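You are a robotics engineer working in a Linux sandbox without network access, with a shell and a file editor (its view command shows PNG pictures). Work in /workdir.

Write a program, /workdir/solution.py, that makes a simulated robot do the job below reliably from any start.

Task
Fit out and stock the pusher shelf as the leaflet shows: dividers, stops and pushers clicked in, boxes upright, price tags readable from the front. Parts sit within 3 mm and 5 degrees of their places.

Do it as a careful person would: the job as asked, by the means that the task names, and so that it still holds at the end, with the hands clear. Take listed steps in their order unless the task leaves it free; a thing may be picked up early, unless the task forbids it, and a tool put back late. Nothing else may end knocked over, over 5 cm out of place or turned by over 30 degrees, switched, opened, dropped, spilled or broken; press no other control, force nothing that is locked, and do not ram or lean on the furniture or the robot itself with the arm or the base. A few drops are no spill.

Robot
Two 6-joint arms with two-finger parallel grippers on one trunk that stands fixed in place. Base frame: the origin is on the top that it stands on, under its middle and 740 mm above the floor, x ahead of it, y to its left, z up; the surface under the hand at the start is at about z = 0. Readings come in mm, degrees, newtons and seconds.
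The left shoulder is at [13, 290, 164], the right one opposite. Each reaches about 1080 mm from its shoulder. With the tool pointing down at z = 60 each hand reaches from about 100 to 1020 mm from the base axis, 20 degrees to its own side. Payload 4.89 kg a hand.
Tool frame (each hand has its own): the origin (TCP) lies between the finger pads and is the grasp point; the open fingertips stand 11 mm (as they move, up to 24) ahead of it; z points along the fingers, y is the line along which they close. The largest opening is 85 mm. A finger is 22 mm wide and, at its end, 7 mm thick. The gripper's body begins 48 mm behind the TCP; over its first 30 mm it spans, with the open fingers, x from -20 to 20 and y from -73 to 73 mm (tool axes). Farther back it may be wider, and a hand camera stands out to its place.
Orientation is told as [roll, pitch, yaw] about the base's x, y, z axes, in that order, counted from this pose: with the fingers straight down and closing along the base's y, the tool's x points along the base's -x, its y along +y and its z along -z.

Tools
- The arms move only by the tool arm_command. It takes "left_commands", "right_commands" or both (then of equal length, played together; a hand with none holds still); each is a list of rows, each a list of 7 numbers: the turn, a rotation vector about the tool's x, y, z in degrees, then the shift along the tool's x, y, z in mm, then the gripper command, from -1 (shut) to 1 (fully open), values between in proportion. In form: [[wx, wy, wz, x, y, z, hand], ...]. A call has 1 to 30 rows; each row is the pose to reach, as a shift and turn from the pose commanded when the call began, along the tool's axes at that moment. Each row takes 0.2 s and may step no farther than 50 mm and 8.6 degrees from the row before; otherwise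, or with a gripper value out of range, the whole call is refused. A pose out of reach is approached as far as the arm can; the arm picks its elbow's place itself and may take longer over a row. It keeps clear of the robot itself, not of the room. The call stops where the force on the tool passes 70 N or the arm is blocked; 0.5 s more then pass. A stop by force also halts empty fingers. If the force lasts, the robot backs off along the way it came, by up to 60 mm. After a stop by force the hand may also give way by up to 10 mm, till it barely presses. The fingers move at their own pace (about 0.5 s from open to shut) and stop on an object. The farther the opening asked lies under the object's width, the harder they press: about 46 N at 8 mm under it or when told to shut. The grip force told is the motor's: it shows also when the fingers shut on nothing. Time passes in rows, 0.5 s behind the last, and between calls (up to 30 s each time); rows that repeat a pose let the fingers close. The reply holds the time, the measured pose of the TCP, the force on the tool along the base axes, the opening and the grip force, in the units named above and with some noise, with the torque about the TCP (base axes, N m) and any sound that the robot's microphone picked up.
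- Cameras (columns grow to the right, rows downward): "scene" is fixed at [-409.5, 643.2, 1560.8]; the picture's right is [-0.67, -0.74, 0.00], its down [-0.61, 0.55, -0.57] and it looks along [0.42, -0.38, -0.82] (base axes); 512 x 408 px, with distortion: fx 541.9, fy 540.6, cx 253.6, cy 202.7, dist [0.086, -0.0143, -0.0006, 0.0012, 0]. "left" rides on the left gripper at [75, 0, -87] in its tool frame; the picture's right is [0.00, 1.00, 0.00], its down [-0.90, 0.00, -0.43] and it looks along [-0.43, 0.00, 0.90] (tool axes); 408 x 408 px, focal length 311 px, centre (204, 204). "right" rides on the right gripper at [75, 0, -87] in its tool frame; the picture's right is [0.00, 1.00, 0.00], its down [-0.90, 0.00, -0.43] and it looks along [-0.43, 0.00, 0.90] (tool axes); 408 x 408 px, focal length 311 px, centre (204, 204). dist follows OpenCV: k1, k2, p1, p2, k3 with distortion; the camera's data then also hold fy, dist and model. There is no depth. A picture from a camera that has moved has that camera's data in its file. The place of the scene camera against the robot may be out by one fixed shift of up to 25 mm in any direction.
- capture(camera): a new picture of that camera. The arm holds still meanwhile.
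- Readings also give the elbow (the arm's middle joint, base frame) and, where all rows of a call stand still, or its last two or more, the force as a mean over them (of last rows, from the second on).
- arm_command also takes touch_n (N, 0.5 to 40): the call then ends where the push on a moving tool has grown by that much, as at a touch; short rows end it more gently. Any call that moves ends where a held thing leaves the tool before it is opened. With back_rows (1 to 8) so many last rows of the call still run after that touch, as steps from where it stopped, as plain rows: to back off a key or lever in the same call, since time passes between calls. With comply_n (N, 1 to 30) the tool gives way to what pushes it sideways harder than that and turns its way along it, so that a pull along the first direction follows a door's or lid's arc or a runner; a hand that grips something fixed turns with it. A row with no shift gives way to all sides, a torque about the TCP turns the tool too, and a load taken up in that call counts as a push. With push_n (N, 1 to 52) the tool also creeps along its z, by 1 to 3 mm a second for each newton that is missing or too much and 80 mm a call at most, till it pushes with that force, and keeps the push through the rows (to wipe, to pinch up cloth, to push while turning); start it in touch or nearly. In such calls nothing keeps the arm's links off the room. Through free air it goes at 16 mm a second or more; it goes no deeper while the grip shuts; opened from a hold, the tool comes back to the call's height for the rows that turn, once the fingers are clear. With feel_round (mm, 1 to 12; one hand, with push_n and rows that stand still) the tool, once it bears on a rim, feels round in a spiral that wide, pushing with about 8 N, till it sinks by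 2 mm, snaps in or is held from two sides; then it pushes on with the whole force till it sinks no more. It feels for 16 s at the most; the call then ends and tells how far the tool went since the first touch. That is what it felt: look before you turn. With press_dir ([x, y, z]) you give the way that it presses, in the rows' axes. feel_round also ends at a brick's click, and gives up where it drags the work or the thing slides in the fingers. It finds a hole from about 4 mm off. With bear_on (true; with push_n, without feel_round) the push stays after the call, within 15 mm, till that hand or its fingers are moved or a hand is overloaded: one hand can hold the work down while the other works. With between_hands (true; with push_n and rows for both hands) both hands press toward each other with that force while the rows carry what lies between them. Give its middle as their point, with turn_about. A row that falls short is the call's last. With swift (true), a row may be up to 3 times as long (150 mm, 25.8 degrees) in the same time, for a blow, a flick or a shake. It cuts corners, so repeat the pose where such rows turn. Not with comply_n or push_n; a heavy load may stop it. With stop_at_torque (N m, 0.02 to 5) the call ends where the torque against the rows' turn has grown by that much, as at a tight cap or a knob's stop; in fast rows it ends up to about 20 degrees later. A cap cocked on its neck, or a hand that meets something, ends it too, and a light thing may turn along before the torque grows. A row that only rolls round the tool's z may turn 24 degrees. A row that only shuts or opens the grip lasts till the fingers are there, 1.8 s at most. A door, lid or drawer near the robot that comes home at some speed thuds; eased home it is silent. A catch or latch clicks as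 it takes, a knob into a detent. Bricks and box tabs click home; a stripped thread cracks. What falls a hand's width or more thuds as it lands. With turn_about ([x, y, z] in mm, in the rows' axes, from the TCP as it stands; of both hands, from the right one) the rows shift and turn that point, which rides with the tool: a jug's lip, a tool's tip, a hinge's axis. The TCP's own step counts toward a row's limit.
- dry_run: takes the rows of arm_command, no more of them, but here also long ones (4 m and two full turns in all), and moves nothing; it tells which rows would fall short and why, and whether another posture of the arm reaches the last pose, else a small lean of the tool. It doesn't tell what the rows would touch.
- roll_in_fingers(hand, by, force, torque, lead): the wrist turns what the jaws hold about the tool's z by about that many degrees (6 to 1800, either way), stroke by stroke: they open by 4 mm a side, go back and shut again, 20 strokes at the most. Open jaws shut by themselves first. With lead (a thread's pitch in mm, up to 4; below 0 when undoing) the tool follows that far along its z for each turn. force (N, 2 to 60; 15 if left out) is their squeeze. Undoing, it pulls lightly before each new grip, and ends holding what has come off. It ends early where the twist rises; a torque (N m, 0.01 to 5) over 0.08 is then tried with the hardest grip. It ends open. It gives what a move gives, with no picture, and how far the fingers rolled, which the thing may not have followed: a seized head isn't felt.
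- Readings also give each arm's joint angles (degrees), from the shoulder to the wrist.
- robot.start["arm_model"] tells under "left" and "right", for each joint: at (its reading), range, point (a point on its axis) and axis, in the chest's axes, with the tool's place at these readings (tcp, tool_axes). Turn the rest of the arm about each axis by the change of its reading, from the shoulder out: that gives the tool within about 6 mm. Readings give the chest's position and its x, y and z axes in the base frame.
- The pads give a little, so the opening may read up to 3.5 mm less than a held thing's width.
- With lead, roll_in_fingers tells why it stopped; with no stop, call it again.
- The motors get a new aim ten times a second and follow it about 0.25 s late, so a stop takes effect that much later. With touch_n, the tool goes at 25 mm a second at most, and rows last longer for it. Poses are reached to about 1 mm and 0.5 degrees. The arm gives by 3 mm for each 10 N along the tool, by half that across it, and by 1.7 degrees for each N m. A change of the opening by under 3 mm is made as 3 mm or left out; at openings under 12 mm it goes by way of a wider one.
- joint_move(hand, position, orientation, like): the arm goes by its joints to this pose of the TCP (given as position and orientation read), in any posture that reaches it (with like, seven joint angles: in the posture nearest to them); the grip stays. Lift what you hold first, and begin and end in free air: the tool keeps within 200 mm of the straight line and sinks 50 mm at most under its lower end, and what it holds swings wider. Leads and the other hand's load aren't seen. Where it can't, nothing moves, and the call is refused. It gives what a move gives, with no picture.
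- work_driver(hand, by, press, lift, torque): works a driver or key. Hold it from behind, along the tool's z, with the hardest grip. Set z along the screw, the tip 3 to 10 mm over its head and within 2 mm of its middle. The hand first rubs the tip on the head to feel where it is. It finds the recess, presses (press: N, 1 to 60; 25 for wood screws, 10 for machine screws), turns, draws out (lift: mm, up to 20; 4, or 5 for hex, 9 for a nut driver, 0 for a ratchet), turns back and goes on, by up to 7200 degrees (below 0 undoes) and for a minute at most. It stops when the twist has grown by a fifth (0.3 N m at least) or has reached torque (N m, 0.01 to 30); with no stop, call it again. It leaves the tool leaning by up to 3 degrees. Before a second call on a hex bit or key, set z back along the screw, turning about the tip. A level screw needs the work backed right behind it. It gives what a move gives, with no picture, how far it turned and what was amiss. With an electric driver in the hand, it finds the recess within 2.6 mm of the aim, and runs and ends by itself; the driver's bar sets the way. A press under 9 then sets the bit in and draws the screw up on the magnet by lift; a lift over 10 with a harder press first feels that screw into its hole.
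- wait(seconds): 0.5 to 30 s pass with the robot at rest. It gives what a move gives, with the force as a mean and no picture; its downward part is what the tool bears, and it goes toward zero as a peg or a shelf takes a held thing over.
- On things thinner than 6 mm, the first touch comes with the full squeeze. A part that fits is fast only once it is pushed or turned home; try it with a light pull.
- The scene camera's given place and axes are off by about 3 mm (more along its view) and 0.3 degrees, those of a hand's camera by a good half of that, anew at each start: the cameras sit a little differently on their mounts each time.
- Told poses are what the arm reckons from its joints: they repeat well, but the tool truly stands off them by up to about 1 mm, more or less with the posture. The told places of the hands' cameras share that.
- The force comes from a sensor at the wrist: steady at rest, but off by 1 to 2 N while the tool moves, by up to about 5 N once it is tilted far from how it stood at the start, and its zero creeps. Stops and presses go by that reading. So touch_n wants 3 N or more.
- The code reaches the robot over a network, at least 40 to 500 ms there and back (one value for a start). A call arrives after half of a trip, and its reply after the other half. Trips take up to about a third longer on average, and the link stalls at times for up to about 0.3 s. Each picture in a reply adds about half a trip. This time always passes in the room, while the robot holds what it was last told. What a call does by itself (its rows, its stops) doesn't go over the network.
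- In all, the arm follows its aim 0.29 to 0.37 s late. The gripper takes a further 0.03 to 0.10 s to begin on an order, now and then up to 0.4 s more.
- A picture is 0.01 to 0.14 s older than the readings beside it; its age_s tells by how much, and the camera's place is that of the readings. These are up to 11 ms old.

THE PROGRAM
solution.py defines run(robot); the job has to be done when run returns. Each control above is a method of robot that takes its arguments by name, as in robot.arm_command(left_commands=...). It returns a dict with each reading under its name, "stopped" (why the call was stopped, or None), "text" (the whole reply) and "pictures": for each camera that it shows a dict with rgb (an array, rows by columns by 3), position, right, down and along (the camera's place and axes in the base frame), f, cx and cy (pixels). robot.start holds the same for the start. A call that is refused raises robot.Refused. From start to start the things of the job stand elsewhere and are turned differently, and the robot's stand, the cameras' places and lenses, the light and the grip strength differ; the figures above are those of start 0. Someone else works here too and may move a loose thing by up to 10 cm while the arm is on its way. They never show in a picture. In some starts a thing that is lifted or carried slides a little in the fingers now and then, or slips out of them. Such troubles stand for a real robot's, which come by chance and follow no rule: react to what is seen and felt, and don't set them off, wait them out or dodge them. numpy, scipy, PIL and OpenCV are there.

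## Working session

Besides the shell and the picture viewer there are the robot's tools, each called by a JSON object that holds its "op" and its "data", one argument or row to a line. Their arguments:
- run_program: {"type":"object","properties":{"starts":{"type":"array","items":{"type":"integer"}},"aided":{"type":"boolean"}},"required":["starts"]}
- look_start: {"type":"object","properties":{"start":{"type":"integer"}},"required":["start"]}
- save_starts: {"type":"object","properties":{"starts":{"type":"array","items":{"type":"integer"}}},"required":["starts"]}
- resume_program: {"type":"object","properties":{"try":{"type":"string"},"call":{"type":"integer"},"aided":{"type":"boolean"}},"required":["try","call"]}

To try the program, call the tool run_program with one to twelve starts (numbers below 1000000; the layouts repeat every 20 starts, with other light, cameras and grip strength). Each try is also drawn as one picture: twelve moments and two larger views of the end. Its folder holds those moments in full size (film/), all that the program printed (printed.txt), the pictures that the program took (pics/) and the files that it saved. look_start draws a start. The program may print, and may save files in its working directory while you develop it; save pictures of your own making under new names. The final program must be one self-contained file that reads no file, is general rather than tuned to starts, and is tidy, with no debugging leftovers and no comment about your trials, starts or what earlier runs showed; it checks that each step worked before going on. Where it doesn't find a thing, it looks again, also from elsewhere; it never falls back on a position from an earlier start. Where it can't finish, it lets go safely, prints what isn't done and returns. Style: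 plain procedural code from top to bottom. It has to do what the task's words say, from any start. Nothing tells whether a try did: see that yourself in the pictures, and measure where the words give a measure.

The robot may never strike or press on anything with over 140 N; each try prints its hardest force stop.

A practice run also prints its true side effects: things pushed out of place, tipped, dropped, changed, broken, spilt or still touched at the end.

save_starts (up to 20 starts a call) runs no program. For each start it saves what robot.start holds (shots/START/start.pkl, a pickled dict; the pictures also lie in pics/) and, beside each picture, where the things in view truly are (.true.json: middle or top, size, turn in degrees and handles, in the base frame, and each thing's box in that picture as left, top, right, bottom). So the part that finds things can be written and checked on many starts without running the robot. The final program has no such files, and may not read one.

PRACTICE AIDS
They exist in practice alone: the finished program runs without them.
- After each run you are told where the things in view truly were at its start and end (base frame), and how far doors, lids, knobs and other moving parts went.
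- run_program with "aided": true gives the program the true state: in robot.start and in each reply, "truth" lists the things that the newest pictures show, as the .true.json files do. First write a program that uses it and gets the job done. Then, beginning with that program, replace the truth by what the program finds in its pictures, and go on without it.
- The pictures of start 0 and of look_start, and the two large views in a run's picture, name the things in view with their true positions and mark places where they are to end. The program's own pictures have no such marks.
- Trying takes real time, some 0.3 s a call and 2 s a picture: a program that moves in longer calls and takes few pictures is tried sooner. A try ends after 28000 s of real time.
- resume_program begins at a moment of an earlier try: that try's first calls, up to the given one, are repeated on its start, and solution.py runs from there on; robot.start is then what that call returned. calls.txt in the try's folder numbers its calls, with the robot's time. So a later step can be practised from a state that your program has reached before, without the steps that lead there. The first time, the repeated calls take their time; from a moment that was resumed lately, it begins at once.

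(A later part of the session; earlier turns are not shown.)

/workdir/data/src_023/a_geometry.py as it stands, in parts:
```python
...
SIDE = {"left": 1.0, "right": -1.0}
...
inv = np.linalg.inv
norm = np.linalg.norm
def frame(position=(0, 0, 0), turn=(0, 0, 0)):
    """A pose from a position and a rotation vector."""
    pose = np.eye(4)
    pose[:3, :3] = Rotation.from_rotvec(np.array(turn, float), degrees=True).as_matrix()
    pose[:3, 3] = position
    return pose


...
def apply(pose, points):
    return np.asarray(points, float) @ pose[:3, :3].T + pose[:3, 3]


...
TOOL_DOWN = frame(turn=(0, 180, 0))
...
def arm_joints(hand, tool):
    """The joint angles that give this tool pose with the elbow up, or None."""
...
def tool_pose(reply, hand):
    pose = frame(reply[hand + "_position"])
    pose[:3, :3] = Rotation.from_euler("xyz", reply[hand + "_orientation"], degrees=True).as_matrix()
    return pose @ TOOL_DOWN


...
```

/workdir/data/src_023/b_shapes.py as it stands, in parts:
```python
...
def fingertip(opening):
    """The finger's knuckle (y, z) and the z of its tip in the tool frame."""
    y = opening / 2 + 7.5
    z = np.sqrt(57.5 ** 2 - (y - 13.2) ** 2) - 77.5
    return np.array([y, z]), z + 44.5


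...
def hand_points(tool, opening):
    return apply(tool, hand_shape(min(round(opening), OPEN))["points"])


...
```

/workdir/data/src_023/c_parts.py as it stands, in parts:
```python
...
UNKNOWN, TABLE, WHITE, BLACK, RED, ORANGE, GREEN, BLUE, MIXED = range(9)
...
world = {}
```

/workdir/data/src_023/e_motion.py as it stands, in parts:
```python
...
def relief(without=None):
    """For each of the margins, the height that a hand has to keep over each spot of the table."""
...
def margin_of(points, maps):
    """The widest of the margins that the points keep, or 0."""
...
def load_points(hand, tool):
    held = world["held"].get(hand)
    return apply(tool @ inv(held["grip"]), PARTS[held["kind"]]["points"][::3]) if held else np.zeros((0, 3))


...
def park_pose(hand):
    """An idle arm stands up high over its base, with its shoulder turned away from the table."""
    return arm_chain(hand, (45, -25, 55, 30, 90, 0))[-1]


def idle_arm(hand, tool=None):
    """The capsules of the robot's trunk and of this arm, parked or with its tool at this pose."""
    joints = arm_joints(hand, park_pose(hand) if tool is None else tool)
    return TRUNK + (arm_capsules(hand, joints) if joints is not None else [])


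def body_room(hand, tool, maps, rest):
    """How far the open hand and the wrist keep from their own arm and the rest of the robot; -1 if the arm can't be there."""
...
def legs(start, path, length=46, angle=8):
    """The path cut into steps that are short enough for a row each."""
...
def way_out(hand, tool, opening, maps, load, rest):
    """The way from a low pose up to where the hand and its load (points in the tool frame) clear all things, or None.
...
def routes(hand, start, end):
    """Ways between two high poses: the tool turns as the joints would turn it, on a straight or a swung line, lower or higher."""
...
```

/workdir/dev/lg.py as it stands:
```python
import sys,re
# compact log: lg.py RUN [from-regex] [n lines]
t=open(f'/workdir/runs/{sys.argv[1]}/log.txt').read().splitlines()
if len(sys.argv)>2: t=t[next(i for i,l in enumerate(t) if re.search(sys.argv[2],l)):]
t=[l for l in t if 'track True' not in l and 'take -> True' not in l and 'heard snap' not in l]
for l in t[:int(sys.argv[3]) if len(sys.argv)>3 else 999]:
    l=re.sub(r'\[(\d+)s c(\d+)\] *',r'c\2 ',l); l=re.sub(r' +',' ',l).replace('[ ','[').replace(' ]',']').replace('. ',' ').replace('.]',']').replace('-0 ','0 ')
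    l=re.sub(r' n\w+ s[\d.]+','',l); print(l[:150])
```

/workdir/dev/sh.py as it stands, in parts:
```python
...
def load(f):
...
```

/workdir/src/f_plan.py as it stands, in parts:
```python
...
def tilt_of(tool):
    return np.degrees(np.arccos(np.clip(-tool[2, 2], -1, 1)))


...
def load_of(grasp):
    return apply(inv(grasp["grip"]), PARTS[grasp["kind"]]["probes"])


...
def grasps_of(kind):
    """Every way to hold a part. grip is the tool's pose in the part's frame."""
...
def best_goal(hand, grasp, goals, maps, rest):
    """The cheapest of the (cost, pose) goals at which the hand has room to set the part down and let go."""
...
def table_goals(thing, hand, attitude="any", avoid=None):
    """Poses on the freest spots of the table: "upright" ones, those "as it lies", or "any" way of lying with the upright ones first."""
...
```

View /workdir/runs/024_start4/film.png

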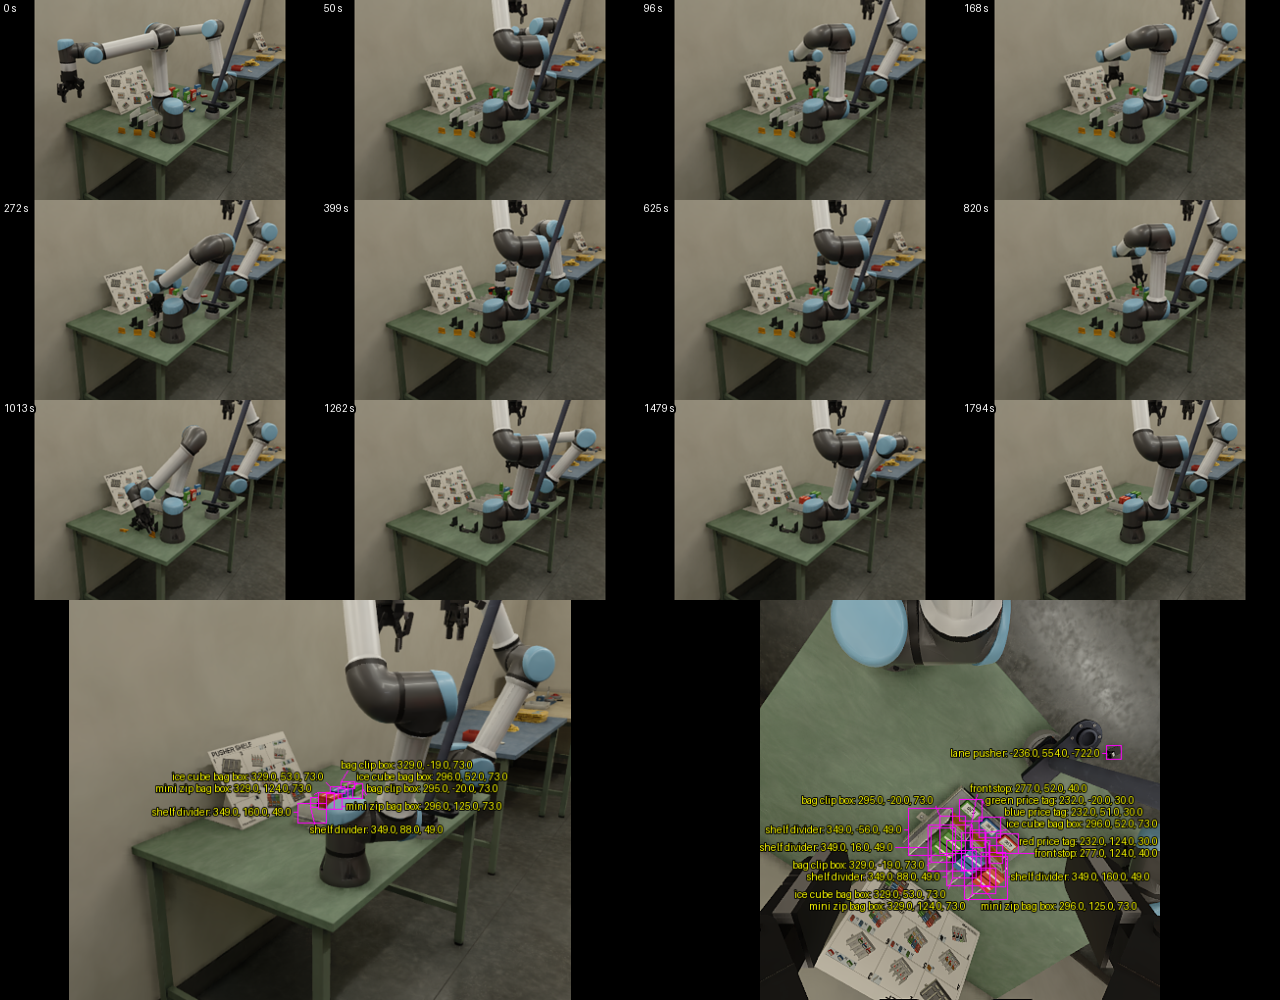

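```bash
cd /workdir; cat dev/pl.py; cat src/a_geometry.py | sed -n 1,112p; cat src/b_shapes.py | sed -n 40,115p
```

```text
exec(open('/workdir/dev/sh.py').read().split("if __name__")[0])
def pd(p):
    g=p['grasp']; r=f"{p['to']} {p['hand'][0]} w{g['width']:.0f} o{p['opening']:.0f} tilt {tilt_of(p['tool']):.0f}->{tilt_of(p['goal']@g['grip']):.0f} cam{p['tool'][2,0]:.1f} tip{apply(g['grip'],(0,0,fingertip(g['width'])[1])).round().astype(int)} way{[(w[:3,3]-p['tool'][:3,3]).round().astype(int).tolist() for w in p['way']]} room{body_room(p['hand'],p['tool'],p['maps'],p['rest']):.0f} c{p['cost']:.1f}"
    return r
def stages(things,to,goals_of,rough=False):
    import collections; C=collections.Counter()
    for n in ('pick_cost','goal_cost','handover_cost','way_cost'):
        def mk(f,n):
            def g(p):
                r=f(p); C[n,p['hand'][0],r is not None]+=1; return r
            return g
        globals().setdefault('_'+n,globals()[n]); globals()[n]=mk(globals()['_'+n],n)
    r=list(itertools.islice(plans_for(things,to,goals_of,rough),2)); print(to,dict(C),[pd(p) for p in r])
import contextlib
import functools
import heapq
import itertools

import cv2
import numpy as np
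from scipy.ndimage import map_coordinates
from scipy.optimize import least_squares
from scipy.spatial import ConvexHull, cKDTree
from scipy.spatial.transform import Rotation

HANDS = ("left", "right")
SIDE = {"left": 1.0, "right": -1.0}
OPEN = 85
UP = np.array([0.0, 0.0, 1.0])
inv = np.linalg.inv
norm = np.linalg.norm


def frame(position=(0, 0, 0), turn=(0, 0, 0)):
    """A pose from a position and a rotation vector."""
    pose = np.eye(4)
    pose[:3, :3] = Rotation.from_rotvec(np.array(turn, float), degrees=True).as_matrix()
    pose[:3, 3] = position
    return pose


def turn_of(pose):
    return Rotation.from_matrix(pose[:3, :3]).as_rotvec(degrees=True)


def apply(pose, points):
    return np.asarray(points, float) @ pose[:3, :3].T + pose[:3, 3]


def unit(vector):
    return vector / np.maximum(norm(vector, axis=-1, keepdims=True), 1e-9)


def between(a, b, share):
    pose = a @ frame(turn=share * turn_of(inv(a) @ b))
    pose[:3, 3] = a[:3, 3] + share * (b[:3, 3] - a[:3, 3])
    return pose


def gap(a, b):
    return norm(a[:3, 3] - b[:3, 3]), norm(turn_of(inv(a) @ b))


TOOL_DOWN = frame(turn=(0, 180, 0))
CAMERA_MOUNT = frame((75, 0, -87), (0, -25.5, 0)) @ frame(turn=(0, 0, 90))
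ARM_BASE = np.array([60.0, 420.0, 164.0])
UPPER_ARM, FOREARM, WRIST_ASIDE, WRIST_LINK, WRIST_TO_TCP = 425.0, 392.0, 134.0, 100.0, 242.0
JOINT_RANGE = np.array([[-165, 165], [-90, 107], [12, 161], [-60, 268], [15, 165], [-171, 171]])


def mirror(hand):
    return np.diag([1.0, -SIDE[hand], 1.0, 1.0])


def arm_chain(hand, joints):
    """The tool's pose and the arm's corner points for six joint angles."""
    pan, lift, elbow, pitch, swing, roll = joints
    base = frame(ARM_BASE * (1, -1, 1), (0, 0, pan))
    upper = base @ frame(turn=(0, lift, 0))
    fore = upper @ frame((0, 0, UPPER_ARM), (0, elbow, 0))
    wrist = fore @ frame((0, WRIST_ASIDE, FOREARM), (0, -pitch, 0))
    head = wrist @ frame((WRIST_LINK, 0, 0), (90 - swing, 0, 0))
    tool = head @ frame((0, 0, -WRIST_TO_TCP), (0, 0, -roll)) @ TOOL_DOWN
    flip = mirror(hand)
    return [flip @ link @ flip for link in (base, upper, fore, wrist, head, tool)]


def arm_joints(hand, tool):
    """The joint angles that give this tool pose with the elbow up, or None."""
    tool = mirror(hand) @ tool @ mirror(hand)
    head = tool[:3, 3] - WRIST_TO_TCP * tool[:3, 2] - ARM_BASE * (1, -1, 1)
    if np.hypot(*head[:2]) < WRIST_ASIDE + 15:
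        return None
    pan = np.arctan2(head[1], head[0]) - np.arcsin(WRIST_ASIDE / np.hypot(*head[:2]))
    out, aside = np.array([np.cos(pan), np.sin(pan), 0]), np.array([-np.sin(pan), np.cos(pan), 0])
    link = unit(np.cross(tool[:3, 2], aside))
    wrist = head - WRIST_LINK * link
    reach = np.hypot(wrist @ out, wrist[2])
    bend = (reach ** 2 - UPPER_ARM ** 2 - FOREARM ** 2) / (2 * UPPER_ARM * FOREARM)
    if abs(bend) > 1:
        return None
    elbow = np.arccos(bend)
    lift = np.arctan2(wrist @ out, wrist[2]) - np.arctan2(FOREARM * np.sin(elbow), UPPER_ARM + FOREARM * bend)
    pitch = lift + elbow + np.arctan2(link[2], link @ out)
    swing = np.arccos(tool[:3, 2] @ aside)
    roll = np.arctan2(link @ tool[:3, 1], -link @ tool[:3, 0])
    joints = np.degrees([pan, lift, elbow, pitch, swing, roll])
    joints[3] = (joints[3] + 76) % 360 - 76
    inside = (joints > JOINT_RANGE[:, 0]) & (joints < JOINT_RANGE[:, 1])
    return joints if inside.all() else None


def tool_pose(reply, hand):
    pose = frame(reply[hand + "_position"])
    pose[:3, :3] = Rotation.from_euler("xyz", reply[hand + "_orientation"], degrees=True).as_matrix()
    return pose @ TOOL_DOWN


def camera_over(position, target, heading):
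    """The tool pose that puts the hand camera at position, aimed at target, the fingers toward heading."""
    along = unit(np.subtract(target, position).astype(float))
    right = unit(np.cross(frame(turn=(0, 0, heading))[:3, 0], along))
    camera = frame(position)
    camera[:3, :3] = np.column_stack([right, np.cross(along, right), along])
    return camera @ inv(CAMERA_MOUNT)
    points = []
    for a, b, c in np.concatenate([body["faces"] for body in solids]):
        count = int(max(norm(b - a), norm(c - a), norm(c - b)) / step * 1.5) + 1
        i, j = np.triu_indices(count + 1)
        points.append(a + np.outer(i / count, b - a) + np.outer(1 - j / count, c - a))
    points = np.concatenate(points)
    return points[np.unique(np.round(points / step), axis=0, return_index=True)[1]]


def depth_in(solids, points):
    """How deep each point lies in the bodies; outside, about minus its distance."""
    return -np.min([(points @ body["planes"][:, :3].T + body["planes"][:, 3]).max(-1) for body in solids], axis=0)


def outline_marks(solids, step):
    """Points along the sharp edges, each with the edge's direction and the normals of its two faces."""
    marks = []
    for start, end, first, second in np.concatenate([body["edges"] for body in solids]):
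        count = max(1, round(norm(end - start) / step))
        marks += [[start + (end - start) * (k + 0.5) / count, unit(end - start), first, second] for k in range(count)]
    return np.array(marks)


def fingertip(opening):
    """The finger's knuckle (y, z) and the z of its tip in the tool frame."""
    y = opening / 2 + 7.5
    z = np.sqrt(57.5 ** 2 - (y - 13.2) ** 2) - 77.5
    return np.array([y, z]), z + 44.5


@functools.cache
def hand_shape(opening):
    """The bodies of a hand in its tool frame, and points on them."""
    knuckle, tip = fingertip(opening)
    swing = 0.695 - np.arcsin((knuckle[0] - 13.2) / 57.5)
    heel, crank = knuckle + (18, -6.5), np.array([30.6 + 32 * np.cos(swing), 32 * np.sin(swing) - 84])
    pad = opening / 2
    back = [(pad + 7, tip - 2.5), (pad + 10.2, tip - 6), (pad + 12, tip - 10), (pad + 14.2, tip - 20),
            (pad + 14.2, knuckle[1]), (pad + 7, knuckle[1])]
    fingers, links = [], []
    for side in ((1, 1), (-1, 1)):
        fingers += [block((-11, 11), (side[0] * pad, side[0] * (pad + 7.5)), (tip - 38, tip)), prism(np.multiply(back, side), 0, (-8.5, 8.5))]
        for a, b, half in ((knuckle, heel, 14), (knuckle, (13.2, -77.5), 19.5), (heel, crank, 14), (crank, (30.6, -84), 6)):
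            links.append(prism(np.vstack([ring(a, 6.8, 8), ring(b, 6.8, 8)]) * side, 0, (-half, half)))
    body = [prism([(-16, -48), (16, -48), (-43, -80), (43, -80), (-36, -102), (36, -102)], 0, (-16, 16)),
            prism(ring((0, 0), 39), 2, (-100, -200)), block((-56, -30), (-17, 17), (-123, -82)),
            prism([(36, -126), (36, -114), (64, -93), (89, -82), (99, -107)], 1, (-16, 16))]
    return {"seen": fingers + links + body[:1], "solids": fingers + links + body,
            "points": np.vstack([skin(fingers, 2.5), skin(links, 5), skin(body, 7)])}


def hand_points(tool, opening):
    return apply(tool, hand_shape(min(round(opening), OPEN))["points"])


def arm_capsules(hand, joints):
    """An arm as capsules (start, end, radius), from its base to the gripper's body."""
    base, upper, fore, wrist, head, tool = arm_chain(hand, joints)
    inward = -SIDE[hand] * base[:3, 1]
    shoulder, elbow = base[:3, 3], fore[:3, 3]
    return [(shoulder * (1, 1, 0), shoulder - 104 * UP, 72), (shoulder, shoulder + 138 * inward, 52),
            (shoulder + 138 * inward, elbow + 138 * inward, 60), (elbow + 138 * inward, elbow, 60),
            (elbow, wrist[:3, 3] - WRIST_ASIDE * inward, 42), (wrist[:3, 3] - (WRIST_ASIDE + 15) * inward, wrist[:3, 3], 42),
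            (apply(wrist, (-20, 0, 0)), head[:3, 3], 42), (apply(tool, (0, 0, -265)), apply(tool, (0, 0, -100)), 42)]


TRUNK = [(np.zeros(3), 150 * UP, 50), (np.array([-100.0, 0, 0]), np.array([-100.0, 0, 900]), 25)]


def room_to(capsules, points):
    """The smallest distance from the points to the capsules."""
    room = np.inf
    for start, end, radius in capsules:
        share = np.clip((points - start) @ (end - start) / ((end - start) @ (end - start)), 0, 1)
        room = min(room, norm(points - start - np.outer(share, end - start), axis=1).min() - radius)
    return room
```

```bash
cd /workdir; export OMP_NUM_THREADS=1 OPENBLAS_NUM_THREADS=1; cat dev/sh.py | head -30; cat > dev/t30.py <<'E'
exec(open('/workdir/dev/pl.py').read())
def why(hand,start,path,opening,maps,rest):
    before = arm_joints(hand, start)
    least = min(30, *(body_room(hand, pose, maps, rest) - 3 for pose in (start, path[-1])))
    L=legs(start, path, 16, 5)
    for k,pose in enumerate(L):
        joints = arm_joints(hand, pose)
        if joints is None: return f'{k}/{len(L)} nojoints'
        if before is not None and abs(joints - before).max() > 25: return f'{k}/{len(L)} jump'
        points = np.vstack([hand_points(pose, opening), load_points(hand, pose)])
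        if margin_of(points, maps) < 8: return f'{k}/{len(L)} margin'
        if body_room(hand, pose, maps, rest) < max(least, 15): return f'{k}/{len(L)} room {body_room(hand, pose, maps, rest):.0f} least {least:.0f}'
        before = joints
    return 'ok'
r=load('/workdir/runs/024_start6/004_slid.pkl'); world['failed']=[];world['refused']=[];world['tried']=[]
hand='left'; held=world['held'][hand]
print(world['aim'][hand][:3,3], arm_joints(hand,world['aim'][hand]))
goals=table_goals(held,hand); print(len(goals))
print(best_goal(hand,held,goals,relief(),idle_arm('right'))[0])
import collections
C=collections.Counter()
for c,g in goals:
    tool=g@held['grip']; C[round(tilt_of(tool)), round(g[2,2],1), round(hand_points(tool,held['width'])[:,2].min())]+=1
print(C)
E
python3 dev/t30.py
```

```text
exec(open('/workdir/dev/lib.py').read())
def load(f):
    W,*e=pickle.load(open(f,'rb')); world.clear(); world.update(W)
    world.setdefault('far edge',674)
    for t in world['things']+[x for x in e if isinstance(x,dict) and 'kind' in x]:
        if 'place' not in t: t['place']=t['placed'] and (1,)
    for x in e:
        for v in (x if isinstance(x,list) else [x]):
            if isinstance(v,dict) and 'rgb' in v: read_colours(v)
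    return e
def things_of(e):
    h,v=e[:2]
    if len(e)>2: return [e[2]]
    return [{**world['held'][h],'pose':tool_in(v)@inv(world['held'][h]['grip'])}]
if __name__=='__main__' and sys.argv[0].endswith('sh.py'):
    ims=[];ls=[]
    for n in sys.argv[2:]:
        d=sys.argv[1]
        if ':' in n: d,n=n.split(':')
        e=load(glob.glob(f'/workdir/runs/{d}/{int(n):03d}_*.pkl')[0])
        if isinstance(e[0],dict): v,T=e[1][-1],world['things']+[e[0]]
        else: v,T=e[1],things_of(e)
        ims.append(draw(v,[])); ls.append(draw(v,T,True))
    n=min(len(ims),4); out=[]
    for k in range(0,len(ims),n): out+=ims[k:k+n]+[ims[0]*0]*(n-len(ims[k:k+n]))+ls[k:k+n]+[ims[0]*0]*(n-len(ims[k:k+n]))
    montage(out,n,'/workdir/view/a.png')Traceback (most recent call last):
  File "/workdir/dev/t30.py", line 15, in <module>
    r=load('/workdir/runs/024_start6/004_slid.pkl'); world['failed']=[];world['refused']=[];world['tried']=[]
  File "<string>", line 6, in load
KeyError: 'placed'
```

```bash
cd /workdir; export OMP_NUM_THREADS=1 OPENBLAS_NUM_THREADS=1; sed -i "s/t\['place'\]=t\['placed'\] and (1,)/t['place']=t.get('placed') and (1,)/" dev/sh.py; python3 dev/t30.py
```

```text
[465.17480497 336.12291777 182.93241097] [-30.87386068  -5.38425821 123.83731041  91.05784662  52.9205879
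 139.6808164 ]
132
inf
Counter({(90, np.float64(1.0), -56): 46, (8, np.float64(-0.1), -4): 43, (172, np.float64(-0.1), -209): 43})
```

```bash
cd /workdir; export OMP_NUM_THREADS=1 OPENBLAS_NUM_THREADS=1; cat > dev/t31.py <<'E'
exec(open('/workdir/dev/t30.py').read().split("r=load")[0])
r=load('/workdir/runs/024_start4/015_noplan.pkl'); world['failed']=[];world['refused']=[];world['tried']=[]
world['things']=[t for t in world['things'] if t['place']]
hand='left'
tool=tool_pose({'left_position':[-126.5,157.6,181.5],'left_orientation':[-0.1,30.7,153.2]},'left')
g=min((g for g in grasps_of('pusher') if abs(g['width']-43)<1), key=lambda g: norm(apply(g['grip'],(0,0,fingertip(g['width'])[1]))-(-13.5,0,50))+abs(np.degrees(np.arccos((tool@inv(g['grip']))[2,2]))-121))
held=world['held'][hand]={**g,'colour':BLACK}
world['aim'][hand]=tool; world['opening'][hand]=33
print(arm_joints(hand,tool), body_room(hand,tool,relief(),idle_arm('right')), load_points(hand,tool)[:,2].min(), hand_points(tool,33)[:,2].min())
goals=table_goals(held,hand); c,goal=best_goal(hand,held,goals,relief(),idle_arm('right')); print(c,goal[:3,3])
maps=relief(); rest=idle_arm('right')
way=way_out(hand,goal@held['grip'],53,maps,load_of(held),rest)
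for end in (way[-1],park_pose(hand),frame((400, SIDE[hand] * 330, 340)) @ TOOL_DOWN):
    print('end',arm_joints(hand,end).round())
    for p in routes(hand,tool,end): print('  ',why(hand,tool,p,33,maps,rest))
E
python3 dev/t31.py
```

```text
[123.38923875 -15.44121527 132.29583864 112.84188095 120.46217253
 -82.29032067] 84.3518058546816 154.9337952914467 155.6616056157873
10.923044454720449 [321.67416007 320.          21.4150907 ]
end [ -4.  -1. 114.  81.  92.  -4.]
   ok
   11/49 room 26 least 30
   5/48 room 25 least 30
   3/52 room 29 least 30
   ok
   11/49 room 26 least 30
   5/48 room 25 least 30
   3/54 room 29 least 30
   ok
   11/49 room 26 least 30
   5/50 room 25 least 30
   4/56 room 25 least 30
end [ 45. -25.  55.  30.  90.   0.]
   ok
   9/38 room 29 least 30
   6/39 room 20 least 30
   4/47 room 25 least 30
   ok
   11/38 room 28 least 30
   6/40 room 30 least 30
   5/47 room 21 least 30
   ok
   16/44 room 28 least 30
   9/46 room 27 least 30
   6/51 room 29 least 30
end [ -8. -23. 109.  86.  90.  -8.]
   ok
   ok
   5/48 room 23 least 30
   3/54 room 27 least 30
   ok
   ok
   5/48 room 23 least 30
   4/55 room 22 least 30
   ok
   ok
   6/51 room 23 least 30
   5/59 room 18 least 30
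```

```bash
cd /workdir; python3 dev/lg.py 024_start16 'FILL|DROP|SLIDE|ROUGH|NO PLAN|hand_over|False|put_on_table None|stopped|END|search' 400 | grep -v "sits True" | cut -c1-190 | head -150
```

```text
c77 FILL divider white (26, -108.0, -6.0) real 191
c79 take left>shelf white divider (383.5,280.0,27.0) yaw 99.1 tilt 0 w3 open15 tilt 0->0 tip[0 0 24] way1 cost 0.8
c90 DROP white divider [372 170 204] 0.33
c92 find_lost [('divider', 2)]
c111 search 2 5 2s ['white divider (352.7,337.2,5.2) yaw -76.3 tilt 98 TRUE [-1 0 1] yaw 0 tilt 98/98', 'white divider (371.2,237.7,13.0) yaw -174.4 t
c113 take left>shelf white divider (203.4,224.5,27.0) yaw 64.6 tilt 0 w3 open15 tilt 8->8 tip[2.6 0 24.2] way1 cost 0.9
c124 DROP white divider [206 218 203] 0.02
 heard thud
c126 find_lost [('divider', 2)]
c139 search 3 4 2s ['white divider (210.6,210.9,18.2) yaw 56.9 tilt 58 LEAN TRUE [0 1 1] yaw 0 tilt 59/58']
c203 take left>table white divider (210.6,210.9,18.2) yaw 56.9 tilt 58 w48 open60 tilt 0->0 tip[0.1 -7.5 18.8] way1 ROUGH cost 9.8
c212 put_on_table [531 523 7]
c217 lower -1.3 [-0.3, 0.1, -0.3]
c219 find_lost [('divider', 2)]
c228 search 4 3 1s ['white divider (548.9,512.7,5.2) yaw -120.6 tilt 98 TRUE [0 0 -0] yaw 0 tilt 98/98']
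c230 take left>shelf white divider (271.0,287.6,27.0) yaw 89.6 tilt 0 w3 open15 tilt 8->8 tip[2.6 0 24.2] way1 cost 0.9
c239 SLIDE white divider 17
c243 lower 18.3 [0.1, -0.6, 2.1]
 stopped: stopped in row 10 (left hand): it sank and bears again, or is held from two sides; the commanded pose is now the measured one
c244 click True [0.1 0 16.7] [0.3 -0.4 0.1] [-0.4, 0.8, 2.6]
c246 FILL divider white (26, -36.0, -6.0) real 577
c249 take left>hand white divider (548.9,512.7,5.2) yaw -120.6 tilt 98 w7 open19 tilt 8->45 tip[-55 -3.5 3.5] way1 cost 4.7
c266 has_slid False [-0.6 0.5 -0] [0 0 0] 50 0.94 True 5 TRUE [-1 0 0] yaw 0 tilt 44/45
c275 hand_over True
c280 lower 1.5 [-0.1, 0.4, 1.3]
c281 click True [0.5 -0.6 0.2] [-0.2 0 0] [-10.6, -6.2, 48.0]
c283 FILL divider white (26, 36.0, -6.0) real 688
c288 take left>table black pusher (303.8,430.5,33.0) yaw 2.7 tilt 0 w4 open16 tilt 8->8 tip[-16.2 -2 40.1] way1 cost 4.1
c297 put_on_table [550 510 0]
c299 DROP black pusher [474 492 219] 0.76
 heard thud
c301 find_lost [('pusher', 3)]
c313 search 6 4 3s ['orange stop (332.8,484.5,18.0) yaw -79.7 tilt 0 TRUE [1 -101 -12] yaw -67 tilt 101/0', 'black pusher (402.2,416.4,18.0) yaw 52.5 
c315 take left>table black pusher (402.2,416.4,18.0) yaw 52.5 tilt 90 w18 open30 tilt 30->60 tip[-6.1 0 23.5] way1 cost 7.2
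c324 put_on_table [120 120 0]
c329 lower -0.2 [1.1, 1.0, -1.4]
c334 take left>table orange stop (332.8,484.5,18.0) yaw -79.7 tilt 0 w4 open16 tilt 0->0 tip[0 0 10] way1 cost 3.4
c343 put_on_table [530 500 0]
c348 lower 0.3 [0.1, -0.1, 0.6]
c352 take left>table orange stop (233.4,464.5,5.6) yaw 33.1 tilt 101 w46 open58 tilt 19->19 tip[1 0 9.9] way1 cost 13.1
c361 put_on_table [558 -230 9]
c367 lower 0.8 [-0.5, 0.2, 1.3]
c385 take left>table black pusher (398.0,516.3,18.0) yaw 28.6 tilt 90 w18 open30 tilt 0->0 tip[-10 0 27] way1 cost 9.3
c394 put_on_table [443 510 18]
c399 lower 0.4 [0.1, -0.2, 0.6]
c404 take left>table black pusher (208.4,378.6,18.0) yaw 82.9 tilt 90 w18 open30 tilt 52->38 tip[-4.3 0 21.4] way2 cost 10.7
c413 put_on_table [130 -110 0]
c413 DROP black pusher [201 261 183] 0.0
 heard thud
c415 find_lost [('pusher', 3)]
c433 search 7 5 2s ['black pusher (187.8,271.1,18.0) yaw 75.3 tilt 90 TRUE [0 0 0] yaw 0 tilt 90/90']
c436 take left>table black pusher (410.0,510.0,18.0) yaw -0.0 tilt 90 w18 open30 tilt 0->0 tip[-10 0 27] way1 cost 9.3
c445 put_on_table [443 510 18]
c450 lower 0.1 [0.0, -0.1, 0.7]
c455 take left>table black pusher (410.0,510.0,18.0) yaw -0.0 tilt 90 w18 open30 tilt 0->0 tip[-10 0 27] way1 cost 9.3
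c458 search None 1 0s ['black pusher (440.2,566.9,18.0) yaw 2.6 tilt 90 TRUE [0 -284 265] yaw 72 tilt 90/90']
c458 track False black pusher (410.4,510.3,18.0) yaw -0.1 tilt 90 8
c460 take -> False 85.3 0.1
c462 take left>table black pusher (187.8,271.1,18.0) yaw 75.3 tilt 90 w18 open30 tilt 45->45 tip[-5.2 0 18.8] way1 cost 6.0
c471 put_on_table [440 450 0]
c476 lower -0.2 [0.8, 1.2, -0.6]
c480 take left>table black pusher (440.0,450.0,33.0) yaw 0.0 tilt 0 w4 open16 tilt 0->0 tip[-16.2 0 35] way1 cost 4.3
c489 put_on_table [340 520 0]
c494 lower 0.4 [0.0, -0.3, 0.7]
c498 take left>table black pusher (340.0,520.0,33.0) yaw 0.0 tilt 0 w4 open16 tilt 0->0 tip[-16.2 0 35] way1 cost 4.3
c507 put_on_table [340 520 0]
c512 lower -0.1 [0.5, -0.1, 0.5]
c517 take left>table black pusher (340.0,520.0,33.0) yaw 0.0 tilt 0 w4 open16 tilt 0->0 tip[-16.2 0 35] way1 cost 4.3
c526 put_on_table [340 520 0]
c528 DROP black pusher [324 520 214] 0.38
 heard thud
c530 find_lost [('pusher', 3)]
c547 search 9 5 2s ['black pusher (165.4,569.3,4.5) yaw 15.5 tilt 121 TRUE [1 0 -0] yaw 0 tilt 120/121']
c550 take left>table white divider (352.7,337.2,5.2) yaw -76.3 tilt 98 w51 open63 tilt 0->0 tip[-0.1 3.1 25.8] way1 ROUGH cost 9.5
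 stopped: stopped in row 1 (left hand): the held thing left the tool; the commanded pose is now the measured one
c559 put_on_table [334 374 9]
c563 lower 10.0 [0.2, 0.2, 0.0]
c565 find_lost [('divider', 2)]
c583 search 10 5 2s ['white divider (382.0,386.4,5.2) yaw -74.9 tilt 98 TRUE [0 0 -0] yaw 0 tilt 98/98']
c586 take left>hand white divider (371.2,237.7,13.0) yaw -174.4 tilt 88 w7 open19 tilt 2->45 tip[-55 -3.5 3.5] way1 cost 4.6
c587 track False white divider (373.9,234.6,13.0) yaw -176.8 tilt 88 11
c587 take -> False 85.3 0.1
c589 take left>hand white divider (382.0,386.4,5.2) yaw -74.9 tilt 98 w7 open19 tilt 8->45 tip[-55 -3.5 3.5] way1 cost 4.7
c606 has_slid False [-0.3 0.9 0] [0 0 0.1] 132 0.82 True 12 TRUE [0 0 1] yaw 0 tilt 44/45
c615 hand_over True
c620 lower 1.1 [-0.3, 0.4, 0.5]
c621 click True [-0.4 -0.6 -0] [0 0 0.1] [-9.2, -10.4, 48.7]
c623 FILL divider white (26, 108.0, -6.0) real 1704
c628 take left>hand white divider (373.9,234.6,13.0) yaw -176.8 tilt 88 w7 open19 tilt 2->45 tip[-55 -3.5 3.5] way1 cost 4.6
c639 take -> False 18.8 0.2
c641 take left>hand white divider (373.0,234.3,13.0) yaw -176.8 tilt 88 w7 open19 tilt 2->45 tip[55 -3.5 3.5] way1 cost 5.1
c652 take -> False 18.8 0.0
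c657 take right>hand white divider (376.3,234.8,13.0) yaw -176.6 tilt 88 w7 open19 tilt 2->45 tip[-55 -3.5 3.5] way1 cost 7.1
c668 take -> False 18.8 0.2
c671 take right>hand white divider (378.9,234.5,13.0) yaw -177.1 tilt 88 w7 open19 tilt 2->45 tip[-55 -3.5 3.5] way1 cost 7.1
c672 track False white divider (374.3,234.5,13.0) yaw -176.9 tilt 88 13
c672 take -> False 85.3 0.0
c675 take right>hand white divider (374.3,234.5,13.0) yaw -176.9 tilt 88 w7 open19 tilt 2->45 tip[55 -3.5 3.5] way1 cost 7.6
c676 track False white divider (381.3,234.7,13.0) yaw -176.7 tilt 88 14
c676 take -> False 85.3 0.1
c679 take right>hand white divider (381.3,234.7,13.0) yaw -176.7 tilt 88 w7 open19 tilt 2->45 tip[55 -3.5 3.5] way1 cost 7.6
c680 track False white divider (377.0,234.5,13.0) yaw -176.7 tilt 88 15
c680 take -> False 85.3 0.1
c682 take right>hand white divider (377.0,234.5,13.0) yaw -176.7 tilt 88 w7 open19 tilt 2->45 tip[-55 -3.5 3.5] way1 cost 9.1
c693 take -> False 18.8 0.1
c696 take right>hand white divider (373.3,234.4,13.0) yaw -176.8 tilt 88 w7 open19 tilt 2->45 tip[55 -3.5 3.5] way1 cost 9.6
c697 track False white divider (381.0,234.5,13.0) yaw -176.7 tilt 88 16
c697 take -> False 85.3 0.0
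c700 take right>hand white divider (381.0,234.5,13.0) yaw -176.7 tilt 88 w7 open19 tilt 2->45 tip[55 -3.5 3.5] way1 cost 9.6
c711 take -> False 18.8 0.0
c714 take right>hand white divider (376.7,234.6,13.0) yaw -176.5 tilt 88 w7 open19 tilt 2->45 tip[55 -3.5 3.5] way1 cost 11.6
c715 track False white divider (381.4,234.5,13.0) yaw -177.0 tilt 88 17
c715 take -> False 85.3 0.2
c717 take right>hand white divider (381.4,234.5,13.0) yaw -177.0 tilt 88 w7 open19 tilt 2->45 tip[55 -3.5 3.5] way1 cost 13.6
c728 take -> False 18.8 0.1
c733 take left>table white divider (381.1,234.5,13.0) yaw -176.7 tilt 88 w53 open65 tilt 0->0 tip[0.3 6.8 25.3] way1 ROUGH cost 8.3
c741 put_on_table [348 347 8]
c745 lower 10.5 [0.0, 0.1, 0.1]
c747 find_lost [('divider', 2)]
c765 search 18 5 3s ['white divider (345.9,345.3,5.2) yaw 0.6 tilt 98 TRUE [0 0 -0] yaw 0 tilt 98/98']
c768 take left>hand white divider (345.9,345.3,5.2) yaw 0.6 tilt 98 w7 open19 tilt 8->45 tip[55 -3.5 3.5] way1 cost 5.2
c785 has_slid False [0.6 0.7 0] [0 0 -0] 112 0.7 True 19 TRUE [1 -2 1] yaw 0 tilt 42/45
c794 hand_over True
c799 lower 2.9 [2.1, 2.3, -1.4]
c800 click True [-1.1 -0.7 0.1] [-0.2 0.1 0] [-3.2, -8.5, 46.4]
c802 FILL tag red (-91, 72.0, -6.0) real 2152
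c804 take right>shelf red tag (120.9,-201.7,8.0) yaw 100.8 tilt 0 w52 open64 tilt 15->15 tip[-0.3 0 10] way1 cost 2.7
c818 lower 0.2 [-0.6, 1.7, 0.3]
c822 FILL tag blue (-91, 0.0, -6.0) real 2197
c824 take right>shelf blue tag (206.6,-154.6,8.0) yaw -21.1 tilt 0 w30 open42 tilt 0->0 tip[0 0 8.5] way1 cost 1.5
c838 lower 0.1 [-0.9, 0.4, 0.3]
c842 FILL tag green (-91, -72.0, -6.0) real 2238
c844 take right>shelf green tag (230.9,-293.6,8.0) yaw 12.4 tilt 0 w52 open64 tilt 15->15 tip[-0.3 0 10] way1 cost 3.4
c858 lower 0.5 [-0.8, 1.8, -0.1]
c862 FILL stop orange (-46, 72.0, -6.0) real 2280
c866 take left>shelf orange stop (530.0,500.0,18.0) yaw 180.0 tilt 0 w4 open16 tilt 0->0 tip[0 0 10] way1 cost 1.1
c880 lower 1.6 [-0.7, 0.2, 1.3]
c881 click True [-0.4 0 0.1] [0.1 -0.1 -0.1] [-11.9, 8.8, 49.5]
c883 FILL stop orange (-46, 0.0, -6.0) real 2327
c889 take left>table orange stop (138.2,509.4,18.0) yaw 84.9 tilt 0 w46 open58 tilt 38->37 tip[-0.6 0 14.2] way2 cost 9.4
c893 take -> False 85.3 0.0
c928 take right>hand orange stop (540.0,-230.0,5.6) yaw 180.0 tilt 101 w46 open58 tilt 4->52 tip[4.3 0 11.2] way1 cost 2.7
c944 has_slid False [1.2 0 -0.8] [0 0.2 0] 32 0.84 True 20 TRUE [0 0 0] yaw 0 tilt 52/52
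c953 hand_over True
c958 lower 2.2 [-0.2, 0.4, 0.8]
c959 click True [0.3 -0.2 0.8] [0.1 0 -0.1] [-10.2, 9.0, 47.7]
c961 FILL stop orange (-46, -72.0, -6.0) real 2518
c964 take left>table orange stop (137.8,510.3,18.0) yaw 85.9 tilt 0 w4 open16 tilt 52->52 tip[0 0.8 24.4] way2 cost 9.3
c968 take -> False 85.3 0.1
c998 take left>table black pusher (165.4,569.3,4.5) yaw 15.5 tilt 121 w43 open55 tilt 23->23 tip[-11.5 0 25.6] way1 cost 14.2
```

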